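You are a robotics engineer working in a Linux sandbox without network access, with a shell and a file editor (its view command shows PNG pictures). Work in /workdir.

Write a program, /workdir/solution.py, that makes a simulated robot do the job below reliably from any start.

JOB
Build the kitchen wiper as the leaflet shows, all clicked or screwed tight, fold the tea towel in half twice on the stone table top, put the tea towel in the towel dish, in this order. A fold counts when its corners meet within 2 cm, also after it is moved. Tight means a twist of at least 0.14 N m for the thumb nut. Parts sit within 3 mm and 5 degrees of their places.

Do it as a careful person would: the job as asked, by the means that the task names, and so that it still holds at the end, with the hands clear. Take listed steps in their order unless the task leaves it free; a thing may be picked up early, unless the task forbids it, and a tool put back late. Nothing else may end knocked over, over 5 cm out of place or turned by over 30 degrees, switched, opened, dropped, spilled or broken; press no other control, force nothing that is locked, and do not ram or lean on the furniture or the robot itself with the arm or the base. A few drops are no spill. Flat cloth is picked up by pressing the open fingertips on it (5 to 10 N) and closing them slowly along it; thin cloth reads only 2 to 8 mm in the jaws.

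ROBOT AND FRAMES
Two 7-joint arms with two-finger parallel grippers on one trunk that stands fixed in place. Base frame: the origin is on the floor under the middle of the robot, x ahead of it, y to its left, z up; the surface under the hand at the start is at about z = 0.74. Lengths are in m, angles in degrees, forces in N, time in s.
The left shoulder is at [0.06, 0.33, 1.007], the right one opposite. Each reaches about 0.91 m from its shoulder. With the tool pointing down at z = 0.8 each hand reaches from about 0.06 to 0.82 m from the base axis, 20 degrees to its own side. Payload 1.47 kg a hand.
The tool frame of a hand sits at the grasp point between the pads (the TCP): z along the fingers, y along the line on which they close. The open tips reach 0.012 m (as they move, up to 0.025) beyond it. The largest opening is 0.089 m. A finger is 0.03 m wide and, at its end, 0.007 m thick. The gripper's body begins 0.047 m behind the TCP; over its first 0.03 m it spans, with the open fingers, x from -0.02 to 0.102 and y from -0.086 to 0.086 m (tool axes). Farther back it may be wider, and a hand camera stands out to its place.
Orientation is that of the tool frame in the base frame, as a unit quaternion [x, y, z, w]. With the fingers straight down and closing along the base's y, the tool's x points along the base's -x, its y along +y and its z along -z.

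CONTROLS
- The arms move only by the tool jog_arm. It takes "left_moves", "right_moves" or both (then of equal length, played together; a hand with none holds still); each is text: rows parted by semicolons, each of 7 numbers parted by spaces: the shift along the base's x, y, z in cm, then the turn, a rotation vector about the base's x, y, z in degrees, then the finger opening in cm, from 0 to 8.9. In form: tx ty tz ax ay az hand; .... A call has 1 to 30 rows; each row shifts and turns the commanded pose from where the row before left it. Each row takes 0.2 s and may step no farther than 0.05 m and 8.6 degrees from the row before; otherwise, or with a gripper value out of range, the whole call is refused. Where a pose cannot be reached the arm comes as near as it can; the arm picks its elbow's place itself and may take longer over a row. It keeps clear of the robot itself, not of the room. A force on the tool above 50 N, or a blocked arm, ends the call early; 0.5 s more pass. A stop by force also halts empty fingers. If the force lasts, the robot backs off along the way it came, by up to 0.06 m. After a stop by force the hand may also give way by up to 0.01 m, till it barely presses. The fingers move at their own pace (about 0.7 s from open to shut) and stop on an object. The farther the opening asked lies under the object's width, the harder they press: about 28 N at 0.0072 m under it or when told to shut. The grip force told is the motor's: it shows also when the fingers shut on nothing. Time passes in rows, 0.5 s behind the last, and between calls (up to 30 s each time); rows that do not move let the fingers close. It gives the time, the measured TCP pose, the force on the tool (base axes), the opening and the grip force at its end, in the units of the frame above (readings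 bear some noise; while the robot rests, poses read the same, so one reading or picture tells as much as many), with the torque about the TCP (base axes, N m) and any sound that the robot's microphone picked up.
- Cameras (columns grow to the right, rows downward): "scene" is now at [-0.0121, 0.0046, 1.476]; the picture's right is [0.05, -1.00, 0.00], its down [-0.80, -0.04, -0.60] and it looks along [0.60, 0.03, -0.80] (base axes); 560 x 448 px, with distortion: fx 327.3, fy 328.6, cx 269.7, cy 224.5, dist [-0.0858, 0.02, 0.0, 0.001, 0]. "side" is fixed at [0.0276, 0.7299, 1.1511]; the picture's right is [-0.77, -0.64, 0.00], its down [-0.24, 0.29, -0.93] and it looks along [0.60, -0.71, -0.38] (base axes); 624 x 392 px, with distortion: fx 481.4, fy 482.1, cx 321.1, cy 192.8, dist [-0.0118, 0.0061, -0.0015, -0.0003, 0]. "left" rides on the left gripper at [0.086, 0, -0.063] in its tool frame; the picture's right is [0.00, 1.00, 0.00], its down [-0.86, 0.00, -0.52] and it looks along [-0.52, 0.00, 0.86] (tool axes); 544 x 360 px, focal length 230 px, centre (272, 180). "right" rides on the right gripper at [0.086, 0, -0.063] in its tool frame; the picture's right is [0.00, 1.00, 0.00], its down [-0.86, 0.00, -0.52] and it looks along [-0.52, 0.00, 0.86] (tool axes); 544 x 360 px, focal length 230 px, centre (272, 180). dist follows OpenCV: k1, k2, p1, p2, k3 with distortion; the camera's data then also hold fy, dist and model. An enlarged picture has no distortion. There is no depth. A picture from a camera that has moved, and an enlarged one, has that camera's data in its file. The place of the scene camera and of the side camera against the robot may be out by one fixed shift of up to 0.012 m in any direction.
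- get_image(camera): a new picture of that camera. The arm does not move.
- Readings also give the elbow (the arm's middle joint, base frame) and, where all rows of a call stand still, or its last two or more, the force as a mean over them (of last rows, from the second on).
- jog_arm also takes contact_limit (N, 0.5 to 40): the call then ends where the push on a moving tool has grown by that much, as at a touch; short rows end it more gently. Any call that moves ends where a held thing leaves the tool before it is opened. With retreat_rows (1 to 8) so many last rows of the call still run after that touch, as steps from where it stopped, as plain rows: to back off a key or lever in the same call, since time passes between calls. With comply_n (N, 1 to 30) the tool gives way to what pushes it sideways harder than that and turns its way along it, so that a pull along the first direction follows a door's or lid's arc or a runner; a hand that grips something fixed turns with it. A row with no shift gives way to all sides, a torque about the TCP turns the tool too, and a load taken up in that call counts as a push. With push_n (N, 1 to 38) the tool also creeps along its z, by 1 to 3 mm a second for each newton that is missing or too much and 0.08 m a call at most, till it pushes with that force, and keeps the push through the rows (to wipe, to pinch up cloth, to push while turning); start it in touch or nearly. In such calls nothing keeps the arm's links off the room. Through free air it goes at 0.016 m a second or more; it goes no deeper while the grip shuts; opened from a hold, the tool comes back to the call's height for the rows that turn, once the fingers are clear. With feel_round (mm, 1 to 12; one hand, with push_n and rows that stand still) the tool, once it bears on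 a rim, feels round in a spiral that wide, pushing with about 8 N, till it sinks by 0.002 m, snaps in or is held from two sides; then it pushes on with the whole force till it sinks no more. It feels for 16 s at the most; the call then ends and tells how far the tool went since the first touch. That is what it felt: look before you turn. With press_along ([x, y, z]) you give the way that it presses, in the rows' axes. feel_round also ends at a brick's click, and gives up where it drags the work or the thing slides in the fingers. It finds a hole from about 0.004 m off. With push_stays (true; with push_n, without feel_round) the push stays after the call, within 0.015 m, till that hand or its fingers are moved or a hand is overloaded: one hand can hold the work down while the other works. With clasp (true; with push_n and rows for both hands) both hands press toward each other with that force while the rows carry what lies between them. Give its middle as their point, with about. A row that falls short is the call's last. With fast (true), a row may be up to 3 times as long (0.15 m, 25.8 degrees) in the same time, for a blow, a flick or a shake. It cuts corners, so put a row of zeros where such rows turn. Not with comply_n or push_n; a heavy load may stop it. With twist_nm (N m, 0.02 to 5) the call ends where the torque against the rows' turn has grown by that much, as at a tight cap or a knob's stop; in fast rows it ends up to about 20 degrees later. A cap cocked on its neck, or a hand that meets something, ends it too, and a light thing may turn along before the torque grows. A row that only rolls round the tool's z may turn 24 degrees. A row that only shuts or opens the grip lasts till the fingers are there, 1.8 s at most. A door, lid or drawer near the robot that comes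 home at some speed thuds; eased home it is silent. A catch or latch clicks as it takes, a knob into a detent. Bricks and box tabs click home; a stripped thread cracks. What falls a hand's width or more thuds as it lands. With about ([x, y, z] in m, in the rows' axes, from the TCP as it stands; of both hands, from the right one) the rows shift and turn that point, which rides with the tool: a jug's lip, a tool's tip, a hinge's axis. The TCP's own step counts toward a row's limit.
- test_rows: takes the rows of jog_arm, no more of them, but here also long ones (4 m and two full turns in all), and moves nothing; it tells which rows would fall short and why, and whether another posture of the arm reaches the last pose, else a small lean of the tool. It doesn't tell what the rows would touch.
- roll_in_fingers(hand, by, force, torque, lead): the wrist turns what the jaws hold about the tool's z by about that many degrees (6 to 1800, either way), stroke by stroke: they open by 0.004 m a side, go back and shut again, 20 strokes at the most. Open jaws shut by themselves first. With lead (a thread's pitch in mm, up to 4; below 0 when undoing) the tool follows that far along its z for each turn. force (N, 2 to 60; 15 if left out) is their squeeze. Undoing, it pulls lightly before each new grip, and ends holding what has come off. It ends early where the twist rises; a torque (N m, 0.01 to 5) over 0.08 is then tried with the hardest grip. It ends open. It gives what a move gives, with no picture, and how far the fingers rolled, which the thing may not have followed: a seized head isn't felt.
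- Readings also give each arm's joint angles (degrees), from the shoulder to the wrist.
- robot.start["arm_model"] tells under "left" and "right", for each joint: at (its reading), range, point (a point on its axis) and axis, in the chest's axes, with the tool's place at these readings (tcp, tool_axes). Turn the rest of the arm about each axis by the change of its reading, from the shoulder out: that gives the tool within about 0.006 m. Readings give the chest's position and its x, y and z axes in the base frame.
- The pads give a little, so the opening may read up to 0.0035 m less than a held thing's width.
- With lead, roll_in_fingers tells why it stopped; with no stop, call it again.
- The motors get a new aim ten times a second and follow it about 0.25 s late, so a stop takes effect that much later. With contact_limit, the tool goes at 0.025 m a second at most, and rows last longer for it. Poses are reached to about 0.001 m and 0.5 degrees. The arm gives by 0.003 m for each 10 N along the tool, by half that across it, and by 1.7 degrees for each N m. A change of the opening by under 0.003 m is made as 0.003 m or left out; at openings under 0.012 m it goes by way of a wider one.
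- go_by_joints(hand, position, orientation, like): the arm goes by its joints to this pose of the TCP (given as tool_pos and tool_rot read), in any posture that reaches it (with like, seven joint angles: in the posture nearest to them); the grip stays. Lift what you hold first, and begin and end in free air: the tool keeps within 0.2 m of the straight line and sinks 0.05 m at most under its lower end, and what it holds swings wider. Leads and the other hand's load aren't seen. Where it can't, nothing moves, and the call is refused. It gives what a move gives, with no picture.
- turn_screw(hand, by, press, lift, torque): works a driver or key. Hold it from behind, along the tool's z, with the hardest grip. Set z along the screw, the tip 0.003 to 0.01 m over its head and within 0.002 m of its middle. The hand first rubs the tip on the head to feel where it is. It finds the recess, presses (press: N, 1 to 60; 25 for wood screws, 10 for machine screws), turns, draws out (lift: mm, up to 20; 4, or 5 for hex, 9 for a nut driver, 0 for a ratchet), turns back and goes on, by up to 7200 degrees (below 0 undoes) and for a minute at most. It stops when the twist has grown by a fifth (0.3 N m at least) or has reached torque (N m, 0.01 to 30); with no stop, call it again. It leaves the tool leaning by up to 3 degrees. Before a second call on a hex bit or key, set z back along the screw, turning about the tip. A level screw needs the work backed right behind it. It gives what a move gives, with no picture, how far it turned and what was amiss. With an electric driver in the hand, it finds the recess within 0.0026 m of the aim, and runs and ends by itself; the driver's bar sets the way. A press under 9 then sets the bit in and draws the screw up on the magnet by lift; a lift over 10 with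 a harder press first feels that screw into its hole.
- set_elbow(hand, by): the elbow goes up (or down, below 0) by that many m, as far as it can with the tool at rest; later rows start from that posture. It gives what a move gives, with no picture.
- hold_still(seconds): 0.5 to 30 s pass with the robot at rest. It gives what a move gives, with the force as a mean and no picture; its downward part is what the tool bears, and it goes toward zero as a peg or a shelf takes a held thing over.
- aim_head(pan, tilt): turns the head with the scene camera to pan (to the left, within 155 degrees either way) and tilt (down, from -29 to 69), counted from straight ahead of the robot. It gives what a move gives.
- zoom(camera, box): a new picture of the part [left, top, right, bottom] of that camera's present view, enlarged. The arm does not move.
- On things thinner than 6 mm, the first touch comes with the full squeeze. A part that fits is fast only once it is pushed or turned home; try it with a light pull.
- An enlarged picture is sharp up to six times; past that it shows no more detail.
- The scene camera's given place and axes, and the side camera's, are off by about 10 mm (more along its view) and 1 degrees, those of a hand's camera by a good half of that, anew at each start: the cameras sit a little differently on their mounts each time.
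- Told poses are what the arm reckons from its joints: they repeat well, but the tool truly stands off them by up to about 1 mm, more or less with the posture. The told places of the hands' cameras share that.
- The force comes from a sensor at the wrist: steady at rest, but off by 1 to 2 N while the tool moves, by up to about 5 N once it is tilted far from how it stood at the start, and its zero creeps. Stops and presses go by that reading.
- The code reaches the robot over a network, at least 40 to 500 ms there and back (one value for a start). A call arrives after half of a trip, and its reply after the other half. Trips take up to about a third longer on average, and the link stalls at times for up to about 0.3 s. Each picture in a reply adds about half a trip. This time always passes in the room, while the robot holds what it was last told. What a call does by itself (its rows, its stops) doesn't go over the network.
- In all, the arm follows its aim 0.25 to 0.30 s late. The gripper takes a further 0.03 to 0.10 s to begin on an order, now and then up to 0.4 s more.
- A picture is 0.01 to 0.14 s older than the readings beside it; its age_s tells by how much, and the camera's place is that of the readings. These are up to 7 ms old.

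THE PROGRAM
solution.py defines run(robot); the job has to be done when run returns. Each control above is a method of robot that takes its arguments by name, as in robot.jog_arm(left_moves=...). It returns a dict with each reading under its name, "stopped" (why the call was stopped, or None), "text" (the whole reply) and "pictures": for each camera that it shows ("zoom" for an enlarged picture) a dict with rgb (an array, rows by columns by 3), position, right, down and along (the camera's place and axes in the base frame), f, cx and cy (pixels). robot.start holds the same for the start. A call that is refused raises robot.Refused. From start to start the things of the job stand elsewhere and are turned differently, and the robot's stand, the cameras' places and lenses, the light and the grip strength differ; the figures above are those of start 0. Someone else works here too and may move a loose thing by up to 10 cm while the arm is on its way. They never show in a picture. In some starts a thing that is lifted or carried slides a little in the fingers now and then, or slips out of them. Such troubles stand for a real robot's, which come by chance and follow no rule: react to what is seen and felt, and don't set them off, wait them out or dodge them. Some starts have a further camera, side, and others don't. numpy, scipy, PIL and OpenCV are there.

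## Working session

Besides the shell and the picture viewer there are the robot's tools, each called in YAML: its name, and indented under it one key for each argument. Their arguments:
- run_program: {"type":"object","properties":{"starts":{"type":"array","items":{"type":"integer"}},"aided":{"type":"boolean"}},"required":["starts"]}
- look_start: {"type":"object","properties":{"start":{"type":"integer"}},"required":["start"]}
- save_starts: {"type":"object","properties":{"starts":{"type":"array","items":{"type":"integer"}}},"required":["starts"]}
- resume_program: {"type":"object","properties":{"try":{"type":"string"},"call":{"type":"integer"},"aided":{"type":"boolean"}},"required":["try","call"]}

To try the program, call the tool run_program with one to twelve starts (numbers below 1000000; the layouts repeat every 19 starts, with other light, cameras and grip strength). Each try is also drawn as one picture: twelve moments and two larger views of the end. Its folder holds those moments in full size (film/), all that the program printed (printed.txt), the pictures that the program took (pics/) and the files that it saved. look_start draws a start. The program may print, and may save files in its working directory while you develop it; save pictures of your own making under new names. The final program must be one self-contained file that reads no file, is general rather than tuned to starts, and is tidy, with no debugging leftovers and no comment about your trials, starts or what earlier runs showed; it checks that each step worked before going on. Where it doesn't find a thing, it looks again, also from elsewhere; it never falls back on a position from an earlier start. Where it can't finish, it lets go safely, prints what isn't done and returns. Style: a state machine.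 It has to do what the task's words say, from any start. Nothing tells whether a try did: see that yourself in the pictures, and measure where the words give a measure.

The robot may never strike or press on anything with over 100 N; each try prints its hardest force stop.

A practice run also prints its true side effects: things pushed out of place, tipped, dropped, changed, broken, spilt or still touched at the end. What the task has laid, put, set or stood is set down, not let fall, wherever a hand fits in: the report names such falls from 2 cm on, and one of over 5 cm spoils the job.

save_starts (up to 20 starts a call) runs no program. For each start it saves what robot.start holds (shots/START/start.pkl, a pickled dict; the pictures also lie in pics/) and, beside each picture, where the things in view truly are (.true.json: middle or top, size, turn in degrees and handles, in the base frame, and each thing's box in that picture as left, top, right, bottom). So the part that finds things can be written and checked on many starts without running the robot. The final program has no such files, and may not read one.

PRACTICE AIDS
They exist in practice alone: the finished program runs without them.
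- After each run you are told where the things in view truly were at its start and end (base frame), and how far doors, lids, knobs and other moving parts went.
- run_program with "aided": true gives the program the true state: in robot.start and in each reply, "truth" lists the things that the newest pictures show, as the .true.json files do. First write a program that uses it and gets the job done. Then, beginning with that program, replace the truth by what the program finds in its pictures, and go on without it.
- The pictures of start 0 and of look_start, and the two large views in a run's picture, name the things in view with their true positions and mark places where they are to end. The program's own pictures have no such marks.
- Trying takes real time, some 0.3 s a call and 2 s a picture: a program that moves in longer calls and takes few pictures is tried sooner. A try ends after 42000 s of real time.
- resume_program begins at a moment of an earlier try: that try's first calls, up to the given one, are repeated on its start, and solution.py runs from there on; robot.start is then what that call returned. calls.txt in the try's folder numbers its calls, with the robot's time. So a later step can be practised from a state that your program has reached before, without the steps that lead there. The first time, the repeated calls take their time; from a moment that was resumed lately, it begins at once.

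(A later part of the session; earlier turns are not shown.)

```bash
cd /workdir/runs; ls -d 06* | tr '\n' ' '; for r in 063 064 065 066; do for d in ${r}_*; do echo $d $(stat -c %y $d/pics/$(ls $d/pics | head -1) | cut -c12-19) $(stat -c %y $d/log.txt | cut -c12-19) $(grep -o ' t[0-9.]*' $d/log.txt | tail -1) calls $(wc -l < $d/calls.txt) pics $(ls $d/pics | grep -c png); done; done; nproc
```

```text
060_start6 061_start6 062_start6 063_start0 063_start1 063_start13 063_start14 063_start15 063_start17 063_start18 063_start2 063_start3 063_start4 063_start7 063_start8 064_start0 064_start1 064_start13 064_start14 064_start17 064_start18 064_start2 064_start3 064_start4 064_start5 064_start7 064_start9 065_start1 066_start1 066_start11 066_start13 066_start14 066_start17 066_start18 066_start2 066_start3 066_start4 066_start5 066_start6 066_start9 063_start0 15:21:19 t calls 733 pics 0
063_start1 16:28:42 t calls 1613 pics 0
063_start13 16:50:32 t calls 1624 pics 0
063_start14 15:36:58 t calls 1137 pics 0
063_start15 15:18:41 t calls 689 pics 0
063_start17 15:21:38 t calls 860 pics 0
063_start18 15:33:46 t calls 772 pics 0
063_start2 16:05:21 t calls 1508 pics 0
063_start3 17:02:20 t calls 1696 pics 0
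063_start4 17:15:47 t calls 1717 pics 0
063_start7 15:39:18 t calls 1050 pics 0
063_start8 15:42:23 t calls 940 pics 0
064_start0 00:00:00 21:26:50 t262.5 calls 123 pics 41
064_start1 00:00:00 21:28:09 t275.4 calls 125 pics 41
064_start13 00:00:00 21:27:36 t245.4 calls 123 pics 41
064_start14 00:00:00 21:25:48 t238.9 calls 124 pics 41
064_start17 00:00:00 21:27:00 t270.8 calls 124 pics 41
064_start18 00:00:00 21:30:05 t253.4 calls 124 pics 41
064_start2 00:00:00 21:25:52 t237.6 calls 123 pics 41
064_start3 00:00:00 21:31:27 t253.5 calls 123 pics 41
064_start4 00:00:00 21:27:54 t275.6 calls 123 pics 41
064_start5 00:00:00 21:27:09 t252.2 calls 123 pics 41
064_start7 00:00:00 21:27:29 t269.9 calls 127 pics 41
064_start9 00:00:00 21:27:07 t284.8 calls 123 pics 41
065_start1 00:00:00 22:18:03 t875.5 calls 466 pics 117
066_start1 00:00:00 23:13:41 t796.2 calls 413 pics 139
066_start11 00:00:00 23:44:40 t786.2 calls 431 pics 125
066_start13 00:00:00 23:10:50 t864.9 calls 519 pics 173
066_start14 00:00:00 23:14:21 t817.4 calls 489 pics 148
066_start17 00:00:00 23:24:00 t979.1 calls 573 pics 191
066_start18 00:00:00 23:35:55 t calls 436 pics 150
066_start2 00:00:00 23:13:22 t870.1 calls 525 pics 157
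066_start3 00:00:00 23:48:37 t calls 488 pics 153
066_start4 00:00:00 23:21:31 t885.7 calls 442 pics 128
066_start5 00:00:00 23:27:30 t calls 416 pics 126
066_start6 00:00:00 23:11:54 t calls 351 pics 110
066_start9 00:00:00 23:08:22 t828.9 calls 393 pics 128
2
stat: cannot statx '063_start0/pics/': No such file or directory
ls: cannot access '063_start0/pics': No such file or directory
ls: cannot access '063_start1/pics': No such file or directory
stat: cannot statx '063_start1/pics/': No such file or directory
ls: cannot access '063_start1/pics': No such file or directory
ls: cannot access '063_start13/pics': No such file or directory
stat: cannot statx '063_start13/pics/': No such file or directory
ls: cannot access '063_start13/pics': No such file or directory
ls: cannot access '063_start14/pics': No such file or directory
stat: cannot statx '063_start14/pics/': No such file or directory
ls: cannot access '063_start14/pics': No such file or directory
ls: cannot access '063_start15/pics': No such file or directory
stat: cannot statx '063_start15/pics/': No such file or directory
ls: cannot access '063_start15/pics': No such file or directory
ls: cannot access '063_start17/pics': No such file or directory
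stat: cannot statx '063_start17/pics/': No such file or directory
ls: cannot access '063_start17/pics': No such file or directory
ls: cannot access '063_start18/pics': No such file or directory
stat: cannot statx '063_start18/pics/': No such file or directory
ls: cannot access '063_start18/pics': No such file or directory
ls: cannot access '063_start2/pics': No such file or directory
stat: cannot statx '063_start2/pics/': No such file or directory
ls: cannot access '063_start2/pics': No such file or directory
ls: cannot access '063_start3/pics': No such file or directory
stat: cannot statx '063_start3/pics/': No such file or directory
ls: cannot access '063_start3/pics': No such file or directory
ls: cannot access '063_start4/pics': No such file or directory
stat: cannot statx '063_start4/pics/': No such file or directory
ls: cannot access '063_start4/pics': No such file or directory
ls: cannot access '063_start7/pics': No such file or directory
stat: cannot statx '063_start7/pics/': No such file or directory
ls: cannot access '063_start7/pics': No such file or directory
ls: cannot access '063_start8/pics': No such file or directory
stat: cannot statx '063_start8/pics/': No such file or directory
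ls: cannot access '063_start8/pics': No such file or directory
```

```bash
cd /workdir/dev; cat p2_vision.py; cat t_fake.py
```

```text
# ---------------------------------------------------------------- pictures and outlines

CAMERA_AXES = np.array([[0.0, -0.8565, -0.5162], [1.0, 0.0, 0.0], [0.0, -0.5162, 0.8565]])
NOMINAL_MOUNT = Frame(CAMERA_IN_TOOL, CAMERA_AXES)
NO_ERROR = Frame(np.zeros(3))

# Mixes of red, green and blue that are high on a part and low round it. The table is (1, 1, 1).
RED, YELLOW, BLUE = (1.0, -1.0, 0.0), (0.5, 0.5, -1.0), (-1.2, 0.0, 2.0)
BRIGHT, DARK, STEEL = (0.33, 0.34, 0.33), (-0.33, -0.34, -0.33), (-1.0, 1.0, 0.0)


def ring(radius, z, x=0.0, y=0.0, count=32):
    """Points of a level circle; lengths in mm."""
    angles = np.linspace(0, 2 * np.pi, count, endpoint=False)
    return np.c_[x + radius * np.cos(angles), y + radius * np.sin(angles), np.full(count, z)] * MM


def turned(profile, x=0.0, y=0.0, count=32):
    """A convex solid of revolution from (radius, height) pairs in mm."""
    return np.vstack([ring(radius, z, x, y, count) for radius, z in profile])


def block(xs, ys, zs):
    """The corners of a box; lengths in mm."""
    return np.array(list(itertools.product(xs, ys, zs)), float) * MM


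def gripper_blocks(opening):
    """Boxes round the fingers, their links and the gripper's body, in the tool frame."""
    half, tip = opening / 2 / MM, tip_length(opening) / MM
    blocks = [block((-40, 38), (-45, 45), (-120, -62))]
    for side in (-1, 1):
        blocks.append(block((-16, 16), (side * half, side * (half + 9)), (tip - 60, tip)))
        blocks.append(block((-17, 17), (side * (half + 4), side * (half + 30)), (-70, tip - 40)))
    return blocks


@dataclass
class Shape:
    """Convex solids whose outline shows in a picture, holes in them, and solids that only hide.

    `details` are shapes of another colour on it; they help to place it but need not be seen.
    `play` is how far its pieces may stand off one another.
    """

    solids: list
    mixes: tuple
    holes: list = field(default_factory=list)
    blinds: list = field(default_factory=list)
    details: list = field(default_factory=list)
    play: float = 0.0

    @property
    def points(self):
        return np.vstack(self.solids + self.holes)


def inside_convex(polygon, points, margin):
    """Which points lie in a counter-clockwise convex polygon that is grown by the margin."""
    edges = np.roll(polygon, -1, axis=0) - polygon
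    normals = np.c_[edges[:, 1], -edges[:, 0]] / (np.hypot(*edges.T)[:, None] + 1e-9)
    return (points @ normals.T - (polygon * normals).sum(axis=1)).max(axis=1) < margin


def hull_order(pixels):
    return cv2.convexHull(pixels.astype(np.float32), returnPoints=False)[:, 0]


class View:
    """A picture with its camera's geometry and with colours relative to the table top."""

    def __init__(self, picture, error=NO_ERROR, opening=None, white=None):
        axes = np.array([picture[axis] for axis in ("right", "down", "along")], float).T
        self.told = Frame(np.array(picture["position"], float),
                          Rotation.from_matrix(axes).as_matrix())
        self.camera = self.told @ error
        self.focal = float(picture["f"])
        self.centre = np.array([picture["cx"], picture["cy"]], float) - 0.5
        self.rgb = np.asarray(picture["rgb"])[..., :3].astype(np.float32)
        self.size = np.array(self.rgb.shape[1::-1])
        self.tool = self.told @ NOMINAL_MOUNT.inverse()
        self.blinds = [] if opening is None else [self.tool.world(points)
                                                  for points in gripper_blocks(opening)]
        self.picture, self.opening = picture, opening
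        self.white = self.table_colour() if white is None else white
        self.colour = self.rgb / self.white

    def table_colour(self):
        pixels = cv2.blur(self.rgb, (5, 5))[::4, ::4].reshape(-1, 3) + 1.0
        red, green, blue = pixels.T
        stone = (abs(red / green - 1.05) < 0.14) & (abs(blue / green - 0.89) < 0.13) & (green > 60)
        if stone.mean() < 0.02:
            return np.array([135.0, 130.0, 118.0], np.float32)
        return np.median(pixels[stone], axis=0)

    def project(self, points, camera=None):
        local = (camera or self.camera).local(points)
        return self.centre + self.focal * local[..., :2] / np.maximum(local[..., 2:], 0.005)

    def rays(self, pixels):
        flat = (np.asarray(pixels, float) - self.centre) / self.focal
        return np.concatenate([flat, np.ones_like(flat[..., :1])], axis=-1) @ self.camera.axes.T

    def on_level(self, pixels, z):
        """Where the rays through these pixels meet a level plane."""
        rays = self.rays(pixels)
        return self.camera.pos + rays * (z - self.camera.pos[2]) / np.minimum(rays[..., 2:], -1e-3)

    def pixel_size(self, point):
        return self.camera.local(point)[2] / self.focal

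    def hull(self, points):
        pixels = self.project(points)
        return pixels[hull_order(pixels)]

    def shows(self, pixels, blinds=(), border=2.0):
        """Which pixels lie in the picture and behind neither the gripper nor the blinds."""
        free = np.all((pixels > border) & (pixels < self.size - 1 - border), axis=1)
        for points in [*self.blinds, *blinds]:
            free &= ~inside_convex(self.hull(points), pixels, 3.0)
        return free

    def outline(self, shape, frame, blinds=(), count=260):
        """Points on a shape's visible outline, each as weights of two of the shape's points."""
        pieces = shape.solids + shape.holes
        pixels = self.project(frame.world(shape.points))
        firsts = np.cumsum([0] + [len(piece) for piece in pieces])
        loops = [first + hull_order(pixels[first:last]) for first, last in zip(firsts, firsts[1:])]
        start = np.concatenate(loops)
        end = np.concatenate([np.roll(loop, -1) for loop in loops])
        owner = np.concatenate([np.full(len(loop), index) for index, loop in enumerate(loops)])
        edges = pixels[end] - pixels[start]
        lengths = np.hypot(*edges.T) + 1e-9
        marks = np.cumsum(lengths)
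        along = np.arange(1.0, marks[-1], max(1.5, min(marks[-1] / count, 6.0)))
        edge = np.searchsorted(marks, along)
        share = (1 - (marks[edge] - along) / lengths[edge])[:, None]
        start, end, owner = start[edge], end[edge], owner[edge]
        normals = np.c_[edges[edge, 1], -edges[edge, 0]] / lengths[edge, None]
        normals[owner >= len(shape.solids)] *= -1
        places = self.project(frame.world(shape.points[start] * (1 - share)
                                          + shape.points[end] * share))
        keep = self.shows(places, [*blinds, *map(frame.world, shape.blinds)])
        for index, loop in enumerate(loops[:len(shape.solids)]):
            others = (owner != index) & (owner < len(shape.solids))
            keep &= ~(others & inside_convex(pixels[loop], places, 1.0))
        return start[keep], end[keep], share[keep], places[keep], normals[keep]

    def edges_near(self, places, normals, mixes, reach):
        """Along each normal, the offset and the height of the best step out of the part."""
        blur = max(0.8, reach / 10)
        offsets = np.arange(-math.ceil(reach) - 1, math.ceil(reach) + 1.1, 0.5)
        grid = (places[:, None] + offsets[:, None] * normals[:, None]).astype(np.float32)
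        profiles = cv2.remap(cv2.GaussianBlur(self.colour, (0, 0), blur), grid[..., 0],
                             grid[..., 1], cv2.INTER_LINEAR, borderMode=cv2.BORDER_REPLICATE)
        falls = (profiles[:, :-4] - profiles[:, 4:]) @ np.array(mixes).T
        falls, offsets = falls.max(axis=2) * (blur + 0.7), offsets[2:-2]
        best = np.argmax(falls[:, 1:-1] * (1 - 0.4 * (offsets[1:-1] / reach) ** 2), axis=1) + 1
        before, peak, after = (falls[np.arange(len(best)), best + k] for k in (-1, 0, 1))
        bend = np.minimum(before - 2 * peak + after, -1e-6)
        return offsets[best] + 0.5 * np.clip((before - after) / (2 * bend), -1, 1), peak


@dataclass
class Match:
    """Outline points of a shape and the edges that were found for them in one view."""

    view: View
    points: np.ndarray
    normals: np.ndarray
    targets: np.ndarray
    sought: int
    pixel: float

    @classmethod
    def find(cls, view, shape, frame, reach, blinds=()):
        start, end, share, places, normals = view.outline(shape, frame, blinds)
        points = shape.points[start] * (1 - share) + shape.points[end] * share
        pixel = max(view.pixel_size(frame.world(shape.points.mean(axis=0))), 0.05 * MM)
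        if len(points) == 0:
            return cls(view, points, normals, places, 0, pixel)
        offsets, heights = view.edges_near(places, normals, shape.mixes, max(reach / pixel, 2.0))
        clear = heights > 0.07
        targets = places + offsets[:, None] * normals
        return cls(view, points[clear], normals[clear], targets[clear], len(points), pixel)

    def misses(self, frame, camera=None):
        """How far the outline lies from the edges, in mm."""
        places = self.view.project(frame.world(self.points), camera)
        return ((places - self.targets) * self.normals).sum(axis=1) * self.pixel / MM

    def hits(self, frame, tolerance):
        return int(np.sum(abs(self.misses(frame)) < max(tolerance, 0.9 * self.pixel) / MM))


def nudged(frame, change):
    """The frame shifted (mm) and turned (degrees) about its own origin, in the base's axes."""
    return Frame(frame.pos + np.asarray(change[:3]) * MM, turn_by(change[3:]) @ frame.axes)


ON_TABLE = (30.0, 30.0, 0.0, 0.0, 0.0, 20.0)


def fit_shape(shape, frame, views, freedom=ON_TABLE, reach=4 * MM, blinds=(), tolerance=0.45 * MM):
    """Move a shape until its outline lies on the edges; returns its frame and the share that fits.

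    `freedom` is the expected error of the guess in x, y, z (mm) and about x, y, z (degrees).
    """
    freedom = np.array(freedom, float)
    free = freedom > 0
    guess, values = frame, np.zeros(free.sum())

    def placed(values):
        change = np.zeros(6)
        change[free] = values
        return nudged(guess, change)

    def residuals(values):
        frame = placed(values)
        return np.concatenate([match.misses(frame) for match in matches]
                              + [0.5 * values / freedom[free]])

    for span in np.geomspace(reach, 0.7 * MM + shape.play, 4):
        outlines = [Match.find(view, shape, frame, span, blinds) for view in views]
        if sum(len(match.points) for match in outlines) < 12:
            return frame, 0.0
        matches = outlines + [Match.find(view, detail, frame, span, blinds)
                              for view in views for detail in shape.details]
        values = optimize.least_squares(residuals, values, loss="cauchy", max_nfev=25,
                                        f_scale=span / MM / 4).x
        frame = placed(values)
    return frame, sum(m.hits(frame, tolerance + shape.play) for m in outlines) / sum(m.sought for m in outlines)


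def follow_shape(shape, frame, view, freedom=ON_TABLE, blinds=(), least_merit=0.6):
    """The frame of a known thing that may have moved a little, or None if it is not there."""
    best, best_merit = None, least_merit
    for slack in (1, 2.5, 6):
        found, merit = fit_shape(shape, frame, [view], slack * np.array(freedom), slack * 3.5 * MM, blinds, MM)
        if merit > best_merit:
            best, best_merit = found, merit + 0.03
        if merit > 0.85:
            break
    log("  follow", round(best_merit - 0.03, 2), slack, round(merit, 2), (found.pos - frame.pos) * 1000, rotation_vector(found.axes @ frame.axes.T).round(1))
    draw(view, [(shape, best or found, blinds)], f"look{COUNT[0]}.png")
    return best
# offline: a fake robot that only integrates rows, to catch python errors
exec(open('/workdir/dev/t_tow.py').read().split("if __name__=='__main__':\n    log")[0])
class Fake:
    Refused=KeyError
    def __init__(s,b): s.b=b; s.n=0; s.fail=0
    def go_by_joints(s,hand,position,orientation,like): return {hand+'_tool_pos':position,hand+'_tool_rot':orientation,'text':'','stopped':None}
    def jog_arm(s,**k):
        r={'text':'','stopped':None}; s.n+=1
        for a in s.b.arms:
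            if a.side+'_moves' not in k: continue
            p=a.pose; rows=np.array([[float(v) for v in x.split()] for x in k[a.side+'_moves'].split(';')]); assert len(rows)<=30
            for w in rows:
                assert np.linalg.norm(w[:3])<=5 and np.linalg.norm(w[3:6])<=8.6 and 0<=w[6]<=8.9,w
                p=Frame(p.pos+w[:3]/100,turn_by(w[3:6])@p.axes)
            z=tip_of(p,w[6]/100)[2]
            if z<0.7415: p=p.raised(0.7415-z); r['stopped']='touch' if 'contact_limit' in k else None
            width=max(w[6]/100,0.002) if w[6]>0 or a.width>0 else 0
            if w[6]==0 and a.width>0.01 and s.fail: s.fail-=1; width=0
            r.update({a.side+'_tool_pos':p.pos,a.side+'_tool_rot':Rotation.from_matrix(p.axes).as_quat(),a.side+'_grip_width':width,a.side+'_finger_force':25*(w[6]==0)})
        return r
ClothHands.hover=lambda self,arm,pose,opening,alone:self.hands.go(arm,pose.raised(CLOTH_HOVER),opening,alone)
job=bench_job(0); R=job.body.robot=Fake(job.body); F=job.folder=Folder(job.hands); G=F.fingers; G.obstacles=job.bench.obstacles(towel=False)
fr=Frame.level([0.52,0,CLOTH_Z],80); G.cloth=flat(fr,0.34,(1,1))
R.fail=1; print(F.can_be_smoothed()); job.smooth_towel(); print(F.can_be_smoothed()); R.fail=1; job.spread_towel(); F.shake_out(); G.cloth=flat(fr,0.34); job.tow_towel(); job.fold_lengthwise()
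R.fail=2
try: job.fold_lengthwise()
except Setback as e: print(e); job.empty_hands()
job.fold_crosswise(); job.stow_towel(); print(R.n)
```

```bash
cd /workdir/runs; head -5 066_start1/calls.txt | cut -c1-300; ls 066_start1 | head -50 | tr '\n' ' '; echo; for d in 063_* 064_* 066_*; do awk -v d=$d '/^STATE/{s=$2;n=$3;k=$4" "$5; if(s=="find_dish")exit} /^SETBACK|^skip/{print d,s,n,k,$0} /left the|slid/{print d,s,n,"  >>",substr($0,length($0)-90)}' $d/log.txt | cut -c1-200; done; for d in 063_*; do echo -n "$d "; awk '/^STATE find_dish/{print t; exit} /^[0-9]+ t/{t=$1" "$2}' $d/log.txt; done
```

```text
1 5.1 s go_by_joints
2 6.5 s go_by_joints
3 7.5 s jog_arm
4 7.7 s zoom
5 8.1 s zoom
calls.txt ck0108.pkl ck0117.pkl ck0132.pkl ck0150.pkl ck0189.pkl ck0207.pkl ck0223.pkl ck0246.pkl ck0283.pkl ck0329.pkl ck0330.pkl ck0338.pkl ck0362.pkl ck0363.pkl ck0371.pkl ck0397.pkl ck0405.pkl film film.png log.txt pics printed.txt s01_plan.npz s01_seen.png s02_plan.npz s02_seen.png s03_plan.npz s03_seen.png s04_plan.npz s04_seen.png s05_plan.npz s05_seen.png s06_plan.npz s06_seen.png s07_plan.npz s07_seen.png s08_plan.npz s08_seen.png s09_plan.npz s09_seen.png s10_plan.npz s10_seen.png s11_plan.npz s11_seen.png solution.py 
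063_start1 fit_part 10   SETBACK the grip pad does not sit well in the fingers
063_start2 take_part 5 black button SETBACK the fingers met something on their way to the black button
063_start7 check_part 11   SETBACK the hanging eyelet is not in its place
066_start11 survey 0   >> ow 13 (left hand): the held thing left the tool; the commanded pose is now the measured one
066_start3 survey 0   >> ow 14 (left hand): the held thing left the tool; the commanded pose is now the measured one
066_start5 survey 0   >> row 7 (left hand): the held thing left the tool; the commanded pose is now the measured one
066_start9 survey 0   >> ow 11 (left hand): the held thing left the tool; the commanded pose is now the measured one
063_start0 523 t862.5
063_start1 534 t943.9
063_start13 474 t734.2
063_start14 486 t725.1
063_start15 478 t759.2
063_start17 504 t803.0
063_start18 471 t740.6
063_start2 469 t734.1
063_start3 476 t751.1
063_start4 495 t865.4
063_start7 552 t876.7
063_start8 481 t754.2
```

```bash
cd /workdir/runs; for d in 063_* 066_*; do if grep -aq "STATE stow" $d/log.txt; then echo "== $d"; grep -a -e '^LAY' -e '^  haul' -e 'STATE stow' -e 'STATE even' -e 'STATE fold_cross' -e '  size' $d/log.txt | cut -c1-150; fi; done
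```

```text
== 063_start0
  size [356.4366 127.2254 353.7413 125.674 ]
STATE fold_crosswise 12 
  haul [ 0.55  -0.1    0.754] 0 188 270 111
LAY hang max 19 ahead [-12. -11. -10.  -9.] side [62. 46. 54. 54.] z [75. 64. 63. 70.] 0.0048 [0.526, -0.503]
LAY hauled max 10 ahead [-152. -153. -151. -147.] side [55. 53. 57. 59.] z [7. 6. 2. 1.] 0.0048 [0.526, -0.503]
LAY landed max 10 ahead [-161. -162. -160. -156.] side [53. 51. 55. 57.] z [7. 6. 2. 1.] 0.0048 [0.526, -0.503]
  size [127.3728 180.6685 128.7406 180.0108]
STATE stow_towel 12 
  haul [ 0.5926 -0.5081  0.758 ] -4 -86 -94 114
LAY hang max 20 ahead [-17. -12. -12. -10.] side [66. 52. 67. 61.] z [78. 66. 69. 68.] 0.0044 [0.526, -0.503]
LAY hauled max 12 ahead [-125. -130. -124. -122.] side [66. 59. 68. 67.] z [ 9. 10.  7.  5.] 0.0044 [0.526, -0.503]
LAY landed max 13 ahead [-155. -160. -155. -153.] side [65. 57. 68. 67.] z [ 9. 10.  7.  5.] 0.0044 [0.526, -0.503]
  size [128.2122 183.7303 126.696  180.8634]
== 063_start15
  size [357.1372 127.0254 351.9754 125.4418]
STATE fold_crosswise 12 
  haul [ 0.5   -0.1    0.754] 0 187 270 110
LAY hang max 26 ahead [-17. -18. -14.  -7.] side [58. 38. 46. 49.] z [79. 62. 62. 69.] 0.0044 [0.515, -0.453]
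LAY hauled max 8 ahead [-151. -154. -153. -149.] side [50. 47. 51. 52.] z [5. 4. 3. 1.] 0.0044 [0.515, -0.453]
LAY landed max 8 ahead [-160. -163. -162. -158.] side [48. 45. 49. 51.] z [5. 4. 3. 1.] 0.0044 [0.515, -0.453]
  size [126.5955 181.2203 129.1421 178.2807]
STATE stow_towel 12 
  haul [ 0.5818 -0.4635  0.758 ] -9 -85 -99 106
LAY hang max 27 ahead [-7. -9. -4.  2.] side [69. 49. 66. 60.] z [84. 67. 70. 69.] 0.004 [0.515, -0.453]
LAY hauled max 17 ahead [-117. -128. -121. -119.] side [69. 56. 69. 66.] z [8. 9. 7. 5.] 0.004 [0.515, -0.453]
LAY landed max 17 ahead [-149. -159. -154. -150.] side [68. 55. 68. 65.] z [8. 9. 7. 5.] 0.0044 [0.515, -0.453]
  size [119.8298 183.6389 127.4717 177.1498]
== 063_start18
  size [354.5884 126.4266 356.1422 125.0417]
STATE fold_crosswise 12 
  haul [ 0.504 -0.1    0.754] 0 180 270 114
LAY hang max 21 ahead [-19. -20.  -7.  -0.] side [54. 46. 42. 47.] z [74. 66. 64. 68.] 0.0043 [0.569, -0.433]
LAY hauled max 8 ahead [-151. -152. -150. -146.] side [55. 54. 55. 57.] z [6. 5. 2. 1.] 0.0043 [0.569, -0.433]
LAY landed max 8 ahead [-159. -161. -159. -155.] side [54. 53. 54. 57.] z [6. 5. 2. 1.] 0.0043 [0.569, -0.433]
  size [126.5471 182.5644 125.3492 178.6689]
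STATE stow_towel 12 
  haul [ 0.6381 -0.4358  0.758 ] -1 -87 -91 107
LAY hang max 34 ahead [-16. -20.  -5.  13.] side [66. 56. 58. 59.] z [79. 69. 69. 69.] 0.0043 [0.569, -0.433]
LAY hauled max 12 ahead [-123. -127. -123. -119.] side [68. 62. 68. 69.] z [10. 10.  6.  5.] 0.0043 [0.569, -0.433]
LAY landed max 12 ahead [-154. -158. -154. -150.] side [67. 61. 68. 68.] z [10. 10.  6.  5.] 0.0043 [0.569, -0.433]
  size [128.6461 185.6349 127.0651 178.1884]
== 063_start7
  size [356.1773 126.0934 357.411  126.3209]
STATE fold_crosswise 12 
  haul [ 0.548 -0.1    0.754] 0 184 270 113
LAY hang max 12 ahead [-13.  -6. -12. -15.] side [49. 49. 55. 49.] z [64. 70. 73. 63.] 0.0046 [0.607, -0.598]
LAY hauled max 8 ahead [-151. -146. -152. -153.] side [56. 56. 57. 57.] z [2. 1. 6. 4.] 0.0046 [0.607, -0.598]
LAY landed max 8 ahead [-159. -154. -160. -161.] side [55. 55. 56. 56.] z [2. 1. 6. 4.] 0.0046 [0.607, -0.598]
  size [127.3935 170.9722 125.2977 166.9687]
STATE stow_towel 12 
  haul [ 0.6757 -0.5928  0.758 ] 5 92 95 114
LAY hang max 13 ahead [-3.  1. -6. -6.] side [65. 59. 66. 58.] z [70. 69. 78. 68.] 0.0046 [0.607, -0.598]
LAY hauled max 6 ahead [-122. -118. -123. -124.] side [58. 57. 56. 56.] z [6. 5. 9. 7.] 0.0046 [0.607, -0.598]
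LAY landed max 7 ahead [-154. -150. -156. -156.] side [58. 57. 56. 55.] z [6. 5. 9. 7.] 0.0046 [0.607, -0.598]
  size [123.9085 166.5315 125.8336 168.1512]
== 063_start8
  size [354.2428 129.36   355.9884 123.6123]
STATE fold_crosswise 12 
  haul [ 0.552 -0.1    0.754] 0 189 270 111
LAY hang max 20 ahead [-21. -21.  -9.  -8.] side [59. 43. 48. 53.] z [78. 69. 66. 69.] 0.0041 [0.633, -0.375]
LAY hauled max 12 ahead [-145. -146. -146. -144.] side [56. 49. 53. 57.] z [11. 10.  2.  1.] 0.0041 [0.633, -0.375]
LAY landed max 12 ahead [-155. -156. -157. -155.] side [55. 48. 52. 56.] z [11. 10.  2.  1.] 0.0041 [0.633, -0.375]
  size [124.8456 180.5254 128.4831 178.5937]
STATE stow_towel 12 
  haul [ 0.7011 -0.3798  0.758 ] -4 -88 -94 93
LAY hang max 23 ahead [-13. -10.  -1.   1.] side [69. 50. 61. 60.] z [80. 68. 69. 67.] 0.0043 [0.633, -0.375]
LAY hauled max 16 ahead [-119. -126. -123. -123.] side [72. 58. 67. 67.] z [16. 14.  6.  5.] 0.0043 [0.633, -0.375]
LAY landed max 16 ahead [-151. -157. -154. -154.] side [70. 56. 65. 65.] z [15. 14.  6.  5.] 0.0043 [0.633, -0.375]
  size [128.0783 181.0523 126.3102 182.5408]
== 066_start1
  size [355.722  126.6843 355.9135 127.7422]
STATE fold_crosswise 12 
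  haul [ 0.652 -0.1    0.754] 0 180 270 118
  size [124.0583 180.2913 140.8998 180.1986]
STATE even_out_towel 12 
  haul [ 0.652 -0.1    0.754] 0 -86 -90 75
  size [125.518  180.1839 131.5361 178.961 ]
STATE stow_towel 12 
  haul [ 0.7529 -0.4954  0.758 ] 1 -92 -89 112
  size [127.2717 183.6013 128.8539 180.4952]
== 066_start11
  size [355.54   124.8697 357.5078 127.4148]
STATE fold_crosswise 12 
  haul [ 0.452 -0.1    0.754] 0 180 270 112
  size [125.1235 170.6119 134.3844 168.8113]
STATE stow_towel 12 
  haul [ 0.5441 -0.4719  0.758 ] -10 -82 -100 109
  size [126.9485 176.3843 122.8948 169.4304]
== 066_start13
  size [353.6255 126.3912 358.8887 124.065 ]
STATE fold_crosswise 12 
  haul [ 0.6   -0.1    0.754] 0 181 270 116
  size [124.2436 181.3203 125.6182 175.5993]
STATE stow_towel 12 
  haul [ 0.6628 -0.4569  0.758 ] -1 -86 -91 108
  size [127.3971 188.2319 127.1257 179.0167]
== 066_start17
  size [356.4952 125.5734 354.2175 127.3505]
STATE fold_crosswise 12 
  haul [ 0.6   -0.1    0.754] 0 180 270 116
  size [127.0615 170.9526 138.5093 168.4495]
STATE even_out_towel 12 
  haul [ 0.6   -0.1    0.754] 0 -82 -90 79
  size [127.1394 174.0436 128.5745 169.2269]
STATE stow_towel 12 
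  haul [ 0.7257 -0.4784  0.758 ] 6 91 96 115
  size [125.1864 172.407  126.8755 169.3097]
== 066_start18
  size [356.1102 125.4628 354.5803 127.2583]
STATE fold_crosswise 12 
  haul [ 0.502 -0.1    0.754] 0 180 270 113
LAY hang max 13 ahead [ -7.  -6. -12.  -4.] side [19. 23. 31. 26.] z [89. 94. 89. 84.] 0.0043 [0.569, -0.433]
LAY hauled max 13 ahead [-127. -123. -133. -135.] side [27. 31. 39. 36.] z [2. 1. 2. 1.] 0.0043 [0.569, -0.433]
LAY landed max 13 ahead [-136. -131. -142. -143.] side [24. 29. 36. 34.] z [2. 1. 2. 1.] 0.0043 [0.569, -0.433]
  size [128.1427 174.341  136.4606 166.0394]
STATE even_out_towel 12 
  haul [ 0.502 -0.1    0.754] 0 -79 -90 80
LAY hang max 21 ahead [  5.   6. -11.   1.] side [56. 55. 65. 55.] z [71. 71. 77. 70.] 0.0047 [0.569, -0.433]
LAY hauled max 9 ahead [-145. -145. -147. -148.] side [57. 54. 62. 59.] z [2. 1. 5. 4.] 0.0047 [0.569, -0.433]
LAY landed max 9 ahead [-157. -157. -158. -160.] side [56. 54. 62. 58.] z [2. 1. 5. 4.] 0.0047 [0.569, -0.433]
  size [127.965  172.3244 130.0417 168.2107]
STATE stow_towel 12 
  haul [ 0.6383 -0.4359  0.758 ] -2 -90 -92 106
LAY hang max 19 ahead [ 6.  8. -7.  2.] side [54. 55. 63. 53.] z [70. 70. 78. 69.] 0.0043 [0.569, -0.433]
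LAY hauled max 6 ahead [-122. -120. -124. -125.] side [60. 61. 63. 61.] z [6. 5. 9. 8.] 0.0043 [0.569, -0.433]
LAY landed max 6 ahead [-153. -151. -155. -156.] side [59. 60. 62. 60.] z [6. 5. 9. 8.] 0.0043 [0.569, -0.433]
  size [129.1752 172.1001 125.3093 170.3297]
== 066_start3
  size [355.7283 125.8802 351.2858 126.1494]
STATE fold_crosswise 12 
  haul [ 0.502 -0.1    0.754] 0 180 270 113
LAY hang max 19 ahead [ -4.   3.  -8. -11.] side [51. 58. 59. 47.] z [67. 70. 73. 63.] 0.0047 [0.527, -0.444]
LAY hauled max 7 ahead [-151. -149. -153. -154.] side [54. 58. 55. 53.] z [2. 2. 4. 3.] 0.0047 [0.527, -0.444]
LAY landed max 6 ahead [-159. -157. -162. -162.] side [53. 56. 54. 52.] z [2. 2. 4. 3.] 0.0047 [0.527, -0.444]
  size [125.9975 169.954  129.8036 169.5136]
STATE stow_towel 12 
  haul [ 0.5947 -0.4492  0.758 ] -4 -86 -94 108
LAY hang max 18 ahead [ 2.  3. -5. -9.] side [62. 60. 64. 51.] z [72. 69. 79. 67.] 0.0043 [0.527, -0.444]
LAY hauled max 15 ahead [-122. -120. -121. -128.] side [66. 65. 69. 57.] z [8. 6. 9. 7.] 0.0043 [0.527, -0.444]
LAY landed max 15 ahead [-154. -152. -154. -161.] side [66. 66. 70. 57.] z [8. 6. 9. 7.] 0.0043 [0.527, -0.444]
  size [129.0826 174.1806 122.4759 168.4261]
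== 066_start5
  size [354.775  126.5471 354.7904 126.8041]
STATE fold_crosswise 12 
  haul [ 0.502 -0.1    0.754] 0 180 270 113
LAY hang max 20 ahead [-11. -10. -24. -23.] side [17. 21. 26. 14.] z [85. 93. 97. 85.] 0.0043 [0.6, -0.483]
LAY hauled max 11 ahead [-134. -127. -132. -135.] side [16. 22. 18. 15.] z [2. 2. 5. 4.] 0.0043 [0.6, -0.483]
LAY landed max 11 ahead [-143. -135. -140. -143.] side [14. 21. 17. 14.] z [2. 2. 5. 3.] 0.0043 [0.6, -0.483]
  size [123.598  176.0241 129.3765 166.6342]
STATE stow_towel 12 
  haul [ 0.6695 -0.4827  0.758 ] 1 109 91 107
LAY hang max 25 ahead [  2.   3. -13. -18.] side [58. 56. 68. 53.] z [66. 70. 83. 66.] 0.0039 [0.6, -0.483]
LAY hauled max 18 ahead [-129. -121. -119. -131.] side [56. 58. 64. 51.] z [6. 6. 8. 7.] 0.0039 [0.6, -0.483]
LAY landed max 18 ahead [-159. -151. -149. -161.] side [55. 57. 63. 50.] z [6. 5. 7. 7.] 0.0039 [0.6, -0.483]
  size [2093.6927 2030.2532   49.0053   26.2331]
== 066_start6
  size [356.3955 126.8705 352.0157 124.0014]
STATE fold_crosswise 12 
  haul [ 0.45  -0.1    0.754] 0 180 270 111
LAY hang max 16 ahead [-11. -10.  -6.   0.] side [55. 42. 47. 53.] z [69. 63. 63. 70.] 0.0041 [0.483, -0.445]
LAY hauled max 9 ahead [-153. -152. -150. -146.] side [52. 49. 52. 53.] z [6. 5. 2. 1.] 0.0041 [0.483, -0.445]
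LAY landed max 9 ahead [-164. -163. -162. -157.] side [50. 47. 50. 51.] z [6. 5. 2. 1.] 0.0041 [0.483, -0.445]
  size [127.4726 180.4265 128.6604 177.5437]
STATE stow_towel 12 
  haul [ 0.5541 -0.4417  0.758 ] 3 95 93 117
LAY hang max 19 ahead [-7. -6. -1.  5.] side [68. 52. 63. 59.] z [77. 67. 68. 69.] 0.0041 [0.483, -0.445]
LAY hauled max 14 ahead [-126. -131. -128. -124.] side [70. 57. 66. 65.] z [ 8. 10.  7.  5.] 0.0041 [0.483, -0.445]
LAY landed max 13 ahead [-157. -161. -158. -154.] side [70. 58. 66. 64.] z [ 8. 10.  7.  5.] 0.0041 [0.483, -0.445]
  size [127.2628 180.985  122.2285 177.8307]
```

```bash
cd /workdir/runs; grep -a -h -o -e '[^|]*out of reach[^|]*' -e '[^|]*fell short[^|]*' 063_*/log.txt 066_*/log.txt | sed 's/.*J[-0-9]*\/[-0-9]* //; s/.* g [0-9.]* [-0-9.]* //' | sed 's/[0-9][0-9.]*/N/g' | sort | uniq -c | sort -rn | head; grep -a -B6 "SETBACK the right hand did not get" 066_start17/log.txt | cut -c1-260 | head -50; grep -a -h SETBACK 066_*/log.txt | sort | uniq -c
```

```text
     14 right hand out of reach, approached as far as the arm can: row N (row N: joint N at its end (N is at the shoulder); short by N m and N degrees)
      7 right hand out of reach, approached as far as the arm can: row N (row N: the arm is stretched; short by N m and N degrees)
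      4 left hand out of reach, approached as far as the arm can: row N (row N: the arm is stretched; short by N m and N degrees)
486 t860.9 jog_ r 4  [ 0.6266 -0.1015  0.8095] y-89.9 l27.1 F [0.7 0.  0.1] Tz 0.0 g 0.0164 0.0 J14/26 
487 t862.1 jog_ r 4  [ 0.6254 -0.1021  0.8246] y-90.0 l27.3 F [0.6 0.3 0. ] Tz 0.03 g 0.0164 0.0 J13/26 right hand out of reach, approached as far as the arm can: row 3 (row 3: the arm is stretched; short by 0.008 m and 0.0 degrees)
CHECKPOINT 487 find_dish
STATE find_dish 12 
488 t868.8 jog_ r 30  [ 0.6027 -0.5828  1.0438] y90.1 l9.6 F [0.5 0.4 0.5] Tz -0.04 g 0.0888 0.1 J-14/-13 
489 t869.6 jog_ r 1  [ 0.6027 -0.5827  1.0439] y90.2 l9.6 F [0.4 0.5 0.6] Tz -0.04 g 0.0888 0.0 J-14/-13 
SETBACK the right hand did not get where it was sent
--
520 t912.2 jog_ r 4  [ 0.6277 -0.1019  0.8105] y-90.1 l26.8 F [ 0.3  0.  -0.1] Tz 0.0 g 0.0168 0.1 J14/24 
521 t913.6 jog_ r 4  [ 0.6258 -0.1014  0.8258] y-90.1 l26.9 F [ 0.4 -0.2 -0.1] Tz 0.0 g 0.0168 0.1 J14/22 right hand out of reach, approached as far as the arm can: row 3 (row 3: the arm is stretched; short by 0.008 m and 0.0 degrees)
CHECKPOINT 521 find_dish
STATE find_dish 12 
522 t920.2 jog_ r 30  [ 0.6033 -0.5825  1.0443] y90.0 l9.2 F [0.1 0.5 0.3] Tz -0.03 g 0.0888 0.1 J-17/-10 
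523 t921.1 jog_ r 1  [ 0.6035 -0.5822  1.0442] y90.1 l9.2 F [0.1 0.4 0.4] Tz -0.03 g 0.0888 0.1 J-17/-10 
SETBACK the right hand did not get where it was sent
      2 SETBACK the left hand did not get where it was sent
      2 SETBACK the left hand did not pinch up the towel
      1 SETBACK the left hand lost the towel
      9 SETBACK the right hand did not get where it was sent
      2 SETBACK the towel seems to have been moved
```

```bash
cd /workdir/runs; grep -a -A60 "STATE fold_lengthwise" 066_start18/log.txt | grep -a -e '^[0-9]* t.* r ' -e STATE | cut -c1-150 | tail -22; awk '/^STATE/{s=$2} /^[0-9]+ t[0-9]/{t=substr($2,2); T[s]+=t-p; p=t} /^STATE/{N[$2]++} END{for(k in T)printf "%s %d %.0f | ",k,N[k],T[k]; print ""}' 066_start17/log.txt
```

```text
281 t503.7 jog_ r 5 {'contact_limit': 3} [ 0.5388 -0.152   0.7665] y-90.5 l0.1 F [-0.5 -0.1  1.1] Tz 0.01 g 0.0349 0.1 J134/-95 stopped in row 5 (righ
282 t504.9 jog_ r 3 {'push_n': 8} [ 0.5388 -0.152   0.7661] y-90.3 l0.1 F [-0.7 -0.4  8.4] Tz 0.0 g 0.0353 0.2 J134/-95 
283 t508.2 jog_ r 7 {'push_n': 8} [ 0.5382 -0.1517  0.7662] y-90.3 l0.1 F [-1.1 -0.2  8.5] Tz 0.0 g 0.0025 28.0 J134/-95 
284 t509.0 jog_ r 1  [ 0.5371 -0.1526  0.7676] y-90.3 l0.1 F [-0.6  0.3 -0.2] Tz 0.01 g 0.0025 28.0 J134/-95 
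285 t509.8 jog_ r 1  [ 0.5379 -0.1518  0.772 ] y-90.3 l0.1 F [-0.5  0.1 -0.4] Tz 0.02 g 0.0025 27.9 J134/-95 
286 t512.8 jog_ r 11  [ 0.6415 -0.1521  0.8957] y-89.8 l0.1 F [-0.4  0.2 -0.3] Tz 0.0 g 0.0025 27.8 J148/-89 
287 t513.8 jog_ r 2  [ 0.6414 -0.1521  0.8957] y-89.8 l0.1 F [-0.3  0.3 -0.3] Tz 0.0 g 0.0025 28.1 J148/-89 
288 t516.2 jog_ r 7 {'contact_limit': 1.5} [ 0.6412 -0.157   0.8956] y-89.8 l0.3 F [-0.6  1.6 -0.2] Tz 0.0 g 0.0025 27.9 J147/-88 stopped in row 7 (ri
289 t521.4 jog_ r 23  [ 0.47   -0.158   0.7695] y-90.4 l44.7 F [-0.4  1.6 -0.1] Tz 0.0 g 0.0025 27.8 J120/-102 
290 t522.4 jog_ r 1  [ 0.4697 -0.1579  0.7697] y-90.4 l44.7 F [-0.4  0.4 -0.5] Tz -0.04 g 0.0144 0.1 J120/-102 
291 t523.9 jog_ r 4  [ 0.4453 -0.1582  0.7942] y-90.4 l44.7 F [-0.7  0.2 -0.4] Tz -0.01 g 0.0144 0.1 J116/-95 
292 t525.3 jog_ r 4  [ 0.445  -0.158   0.8246] y-90.4 l44.6 F [-0.4  0.2 -0.5] Tz -0.01 g 0.0144 0.1 J113/-88 
STATE look_at_towel 12 
295 t539.9 jog_ r 30  [ 0.3609 -0.45    1.0514] y99.5 l0.6 F [-0.6  0.2  0. ] Tz 0.01 g 0.0144 0.0 J66/-48 
296 t540.9 jog_ r 2  [ 0.3609 -0.4493  1.0516] y99.8 l0.4 F [-0.3  0.3  0. ] Tz 0.01 g 0.0144 0.0 J66/-48 
297 t543.7 jog_ r 11  [ 0.5274 -0.1195  1.0611] y90.0 l0.2 F [-0.5  0.2 -0.2] Tz 0.01 g 0.0889 0.0 J137/-93 
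301 t545.7 jog_ r 6  [0.5211 0.0476 1.0613] y89.8 l1.6 F [-0.7  0.7  0.1] Tz 0.0 g 0.0889 0.0 J175/-91 right hand out of reach, approached as far as t
STATE recover 12 
STATE find_dish 12 
302 t549.1 jog_ r 14  [ 0.3604 -0.4501  1.05  ] y100.0 l0.2 F [-0.4  0.2 -0.1] Tz 0.01 g 0.0889 0.1 J84/-43 
303 t552.0 go_b r 1  [ 0.3605 -0.4498  1.05  ] y100.1 l0.2 F [-0.9  0.2  0.3] Tz 0.03 g 0.0889 0.1 J-22/0 
304 t554.2 jog_ r 8  [ 0.5682 -0.554   1.0603] y89.8 l0.1 F [-0.6  0.   0. ] Tz 0.01 g 0.0889 0.0 J-23/-1 
even_out_towel 1 35 | survey 1 250 | smooth_towel 7 125 | spread_towel 5 184 | find_dish 8 59 | fold_crosswise 1 74 | recover 4 5 | look_at_towel 16 158 | stow_towel 1 39 | fold_lengthwise 1 50 | 
```

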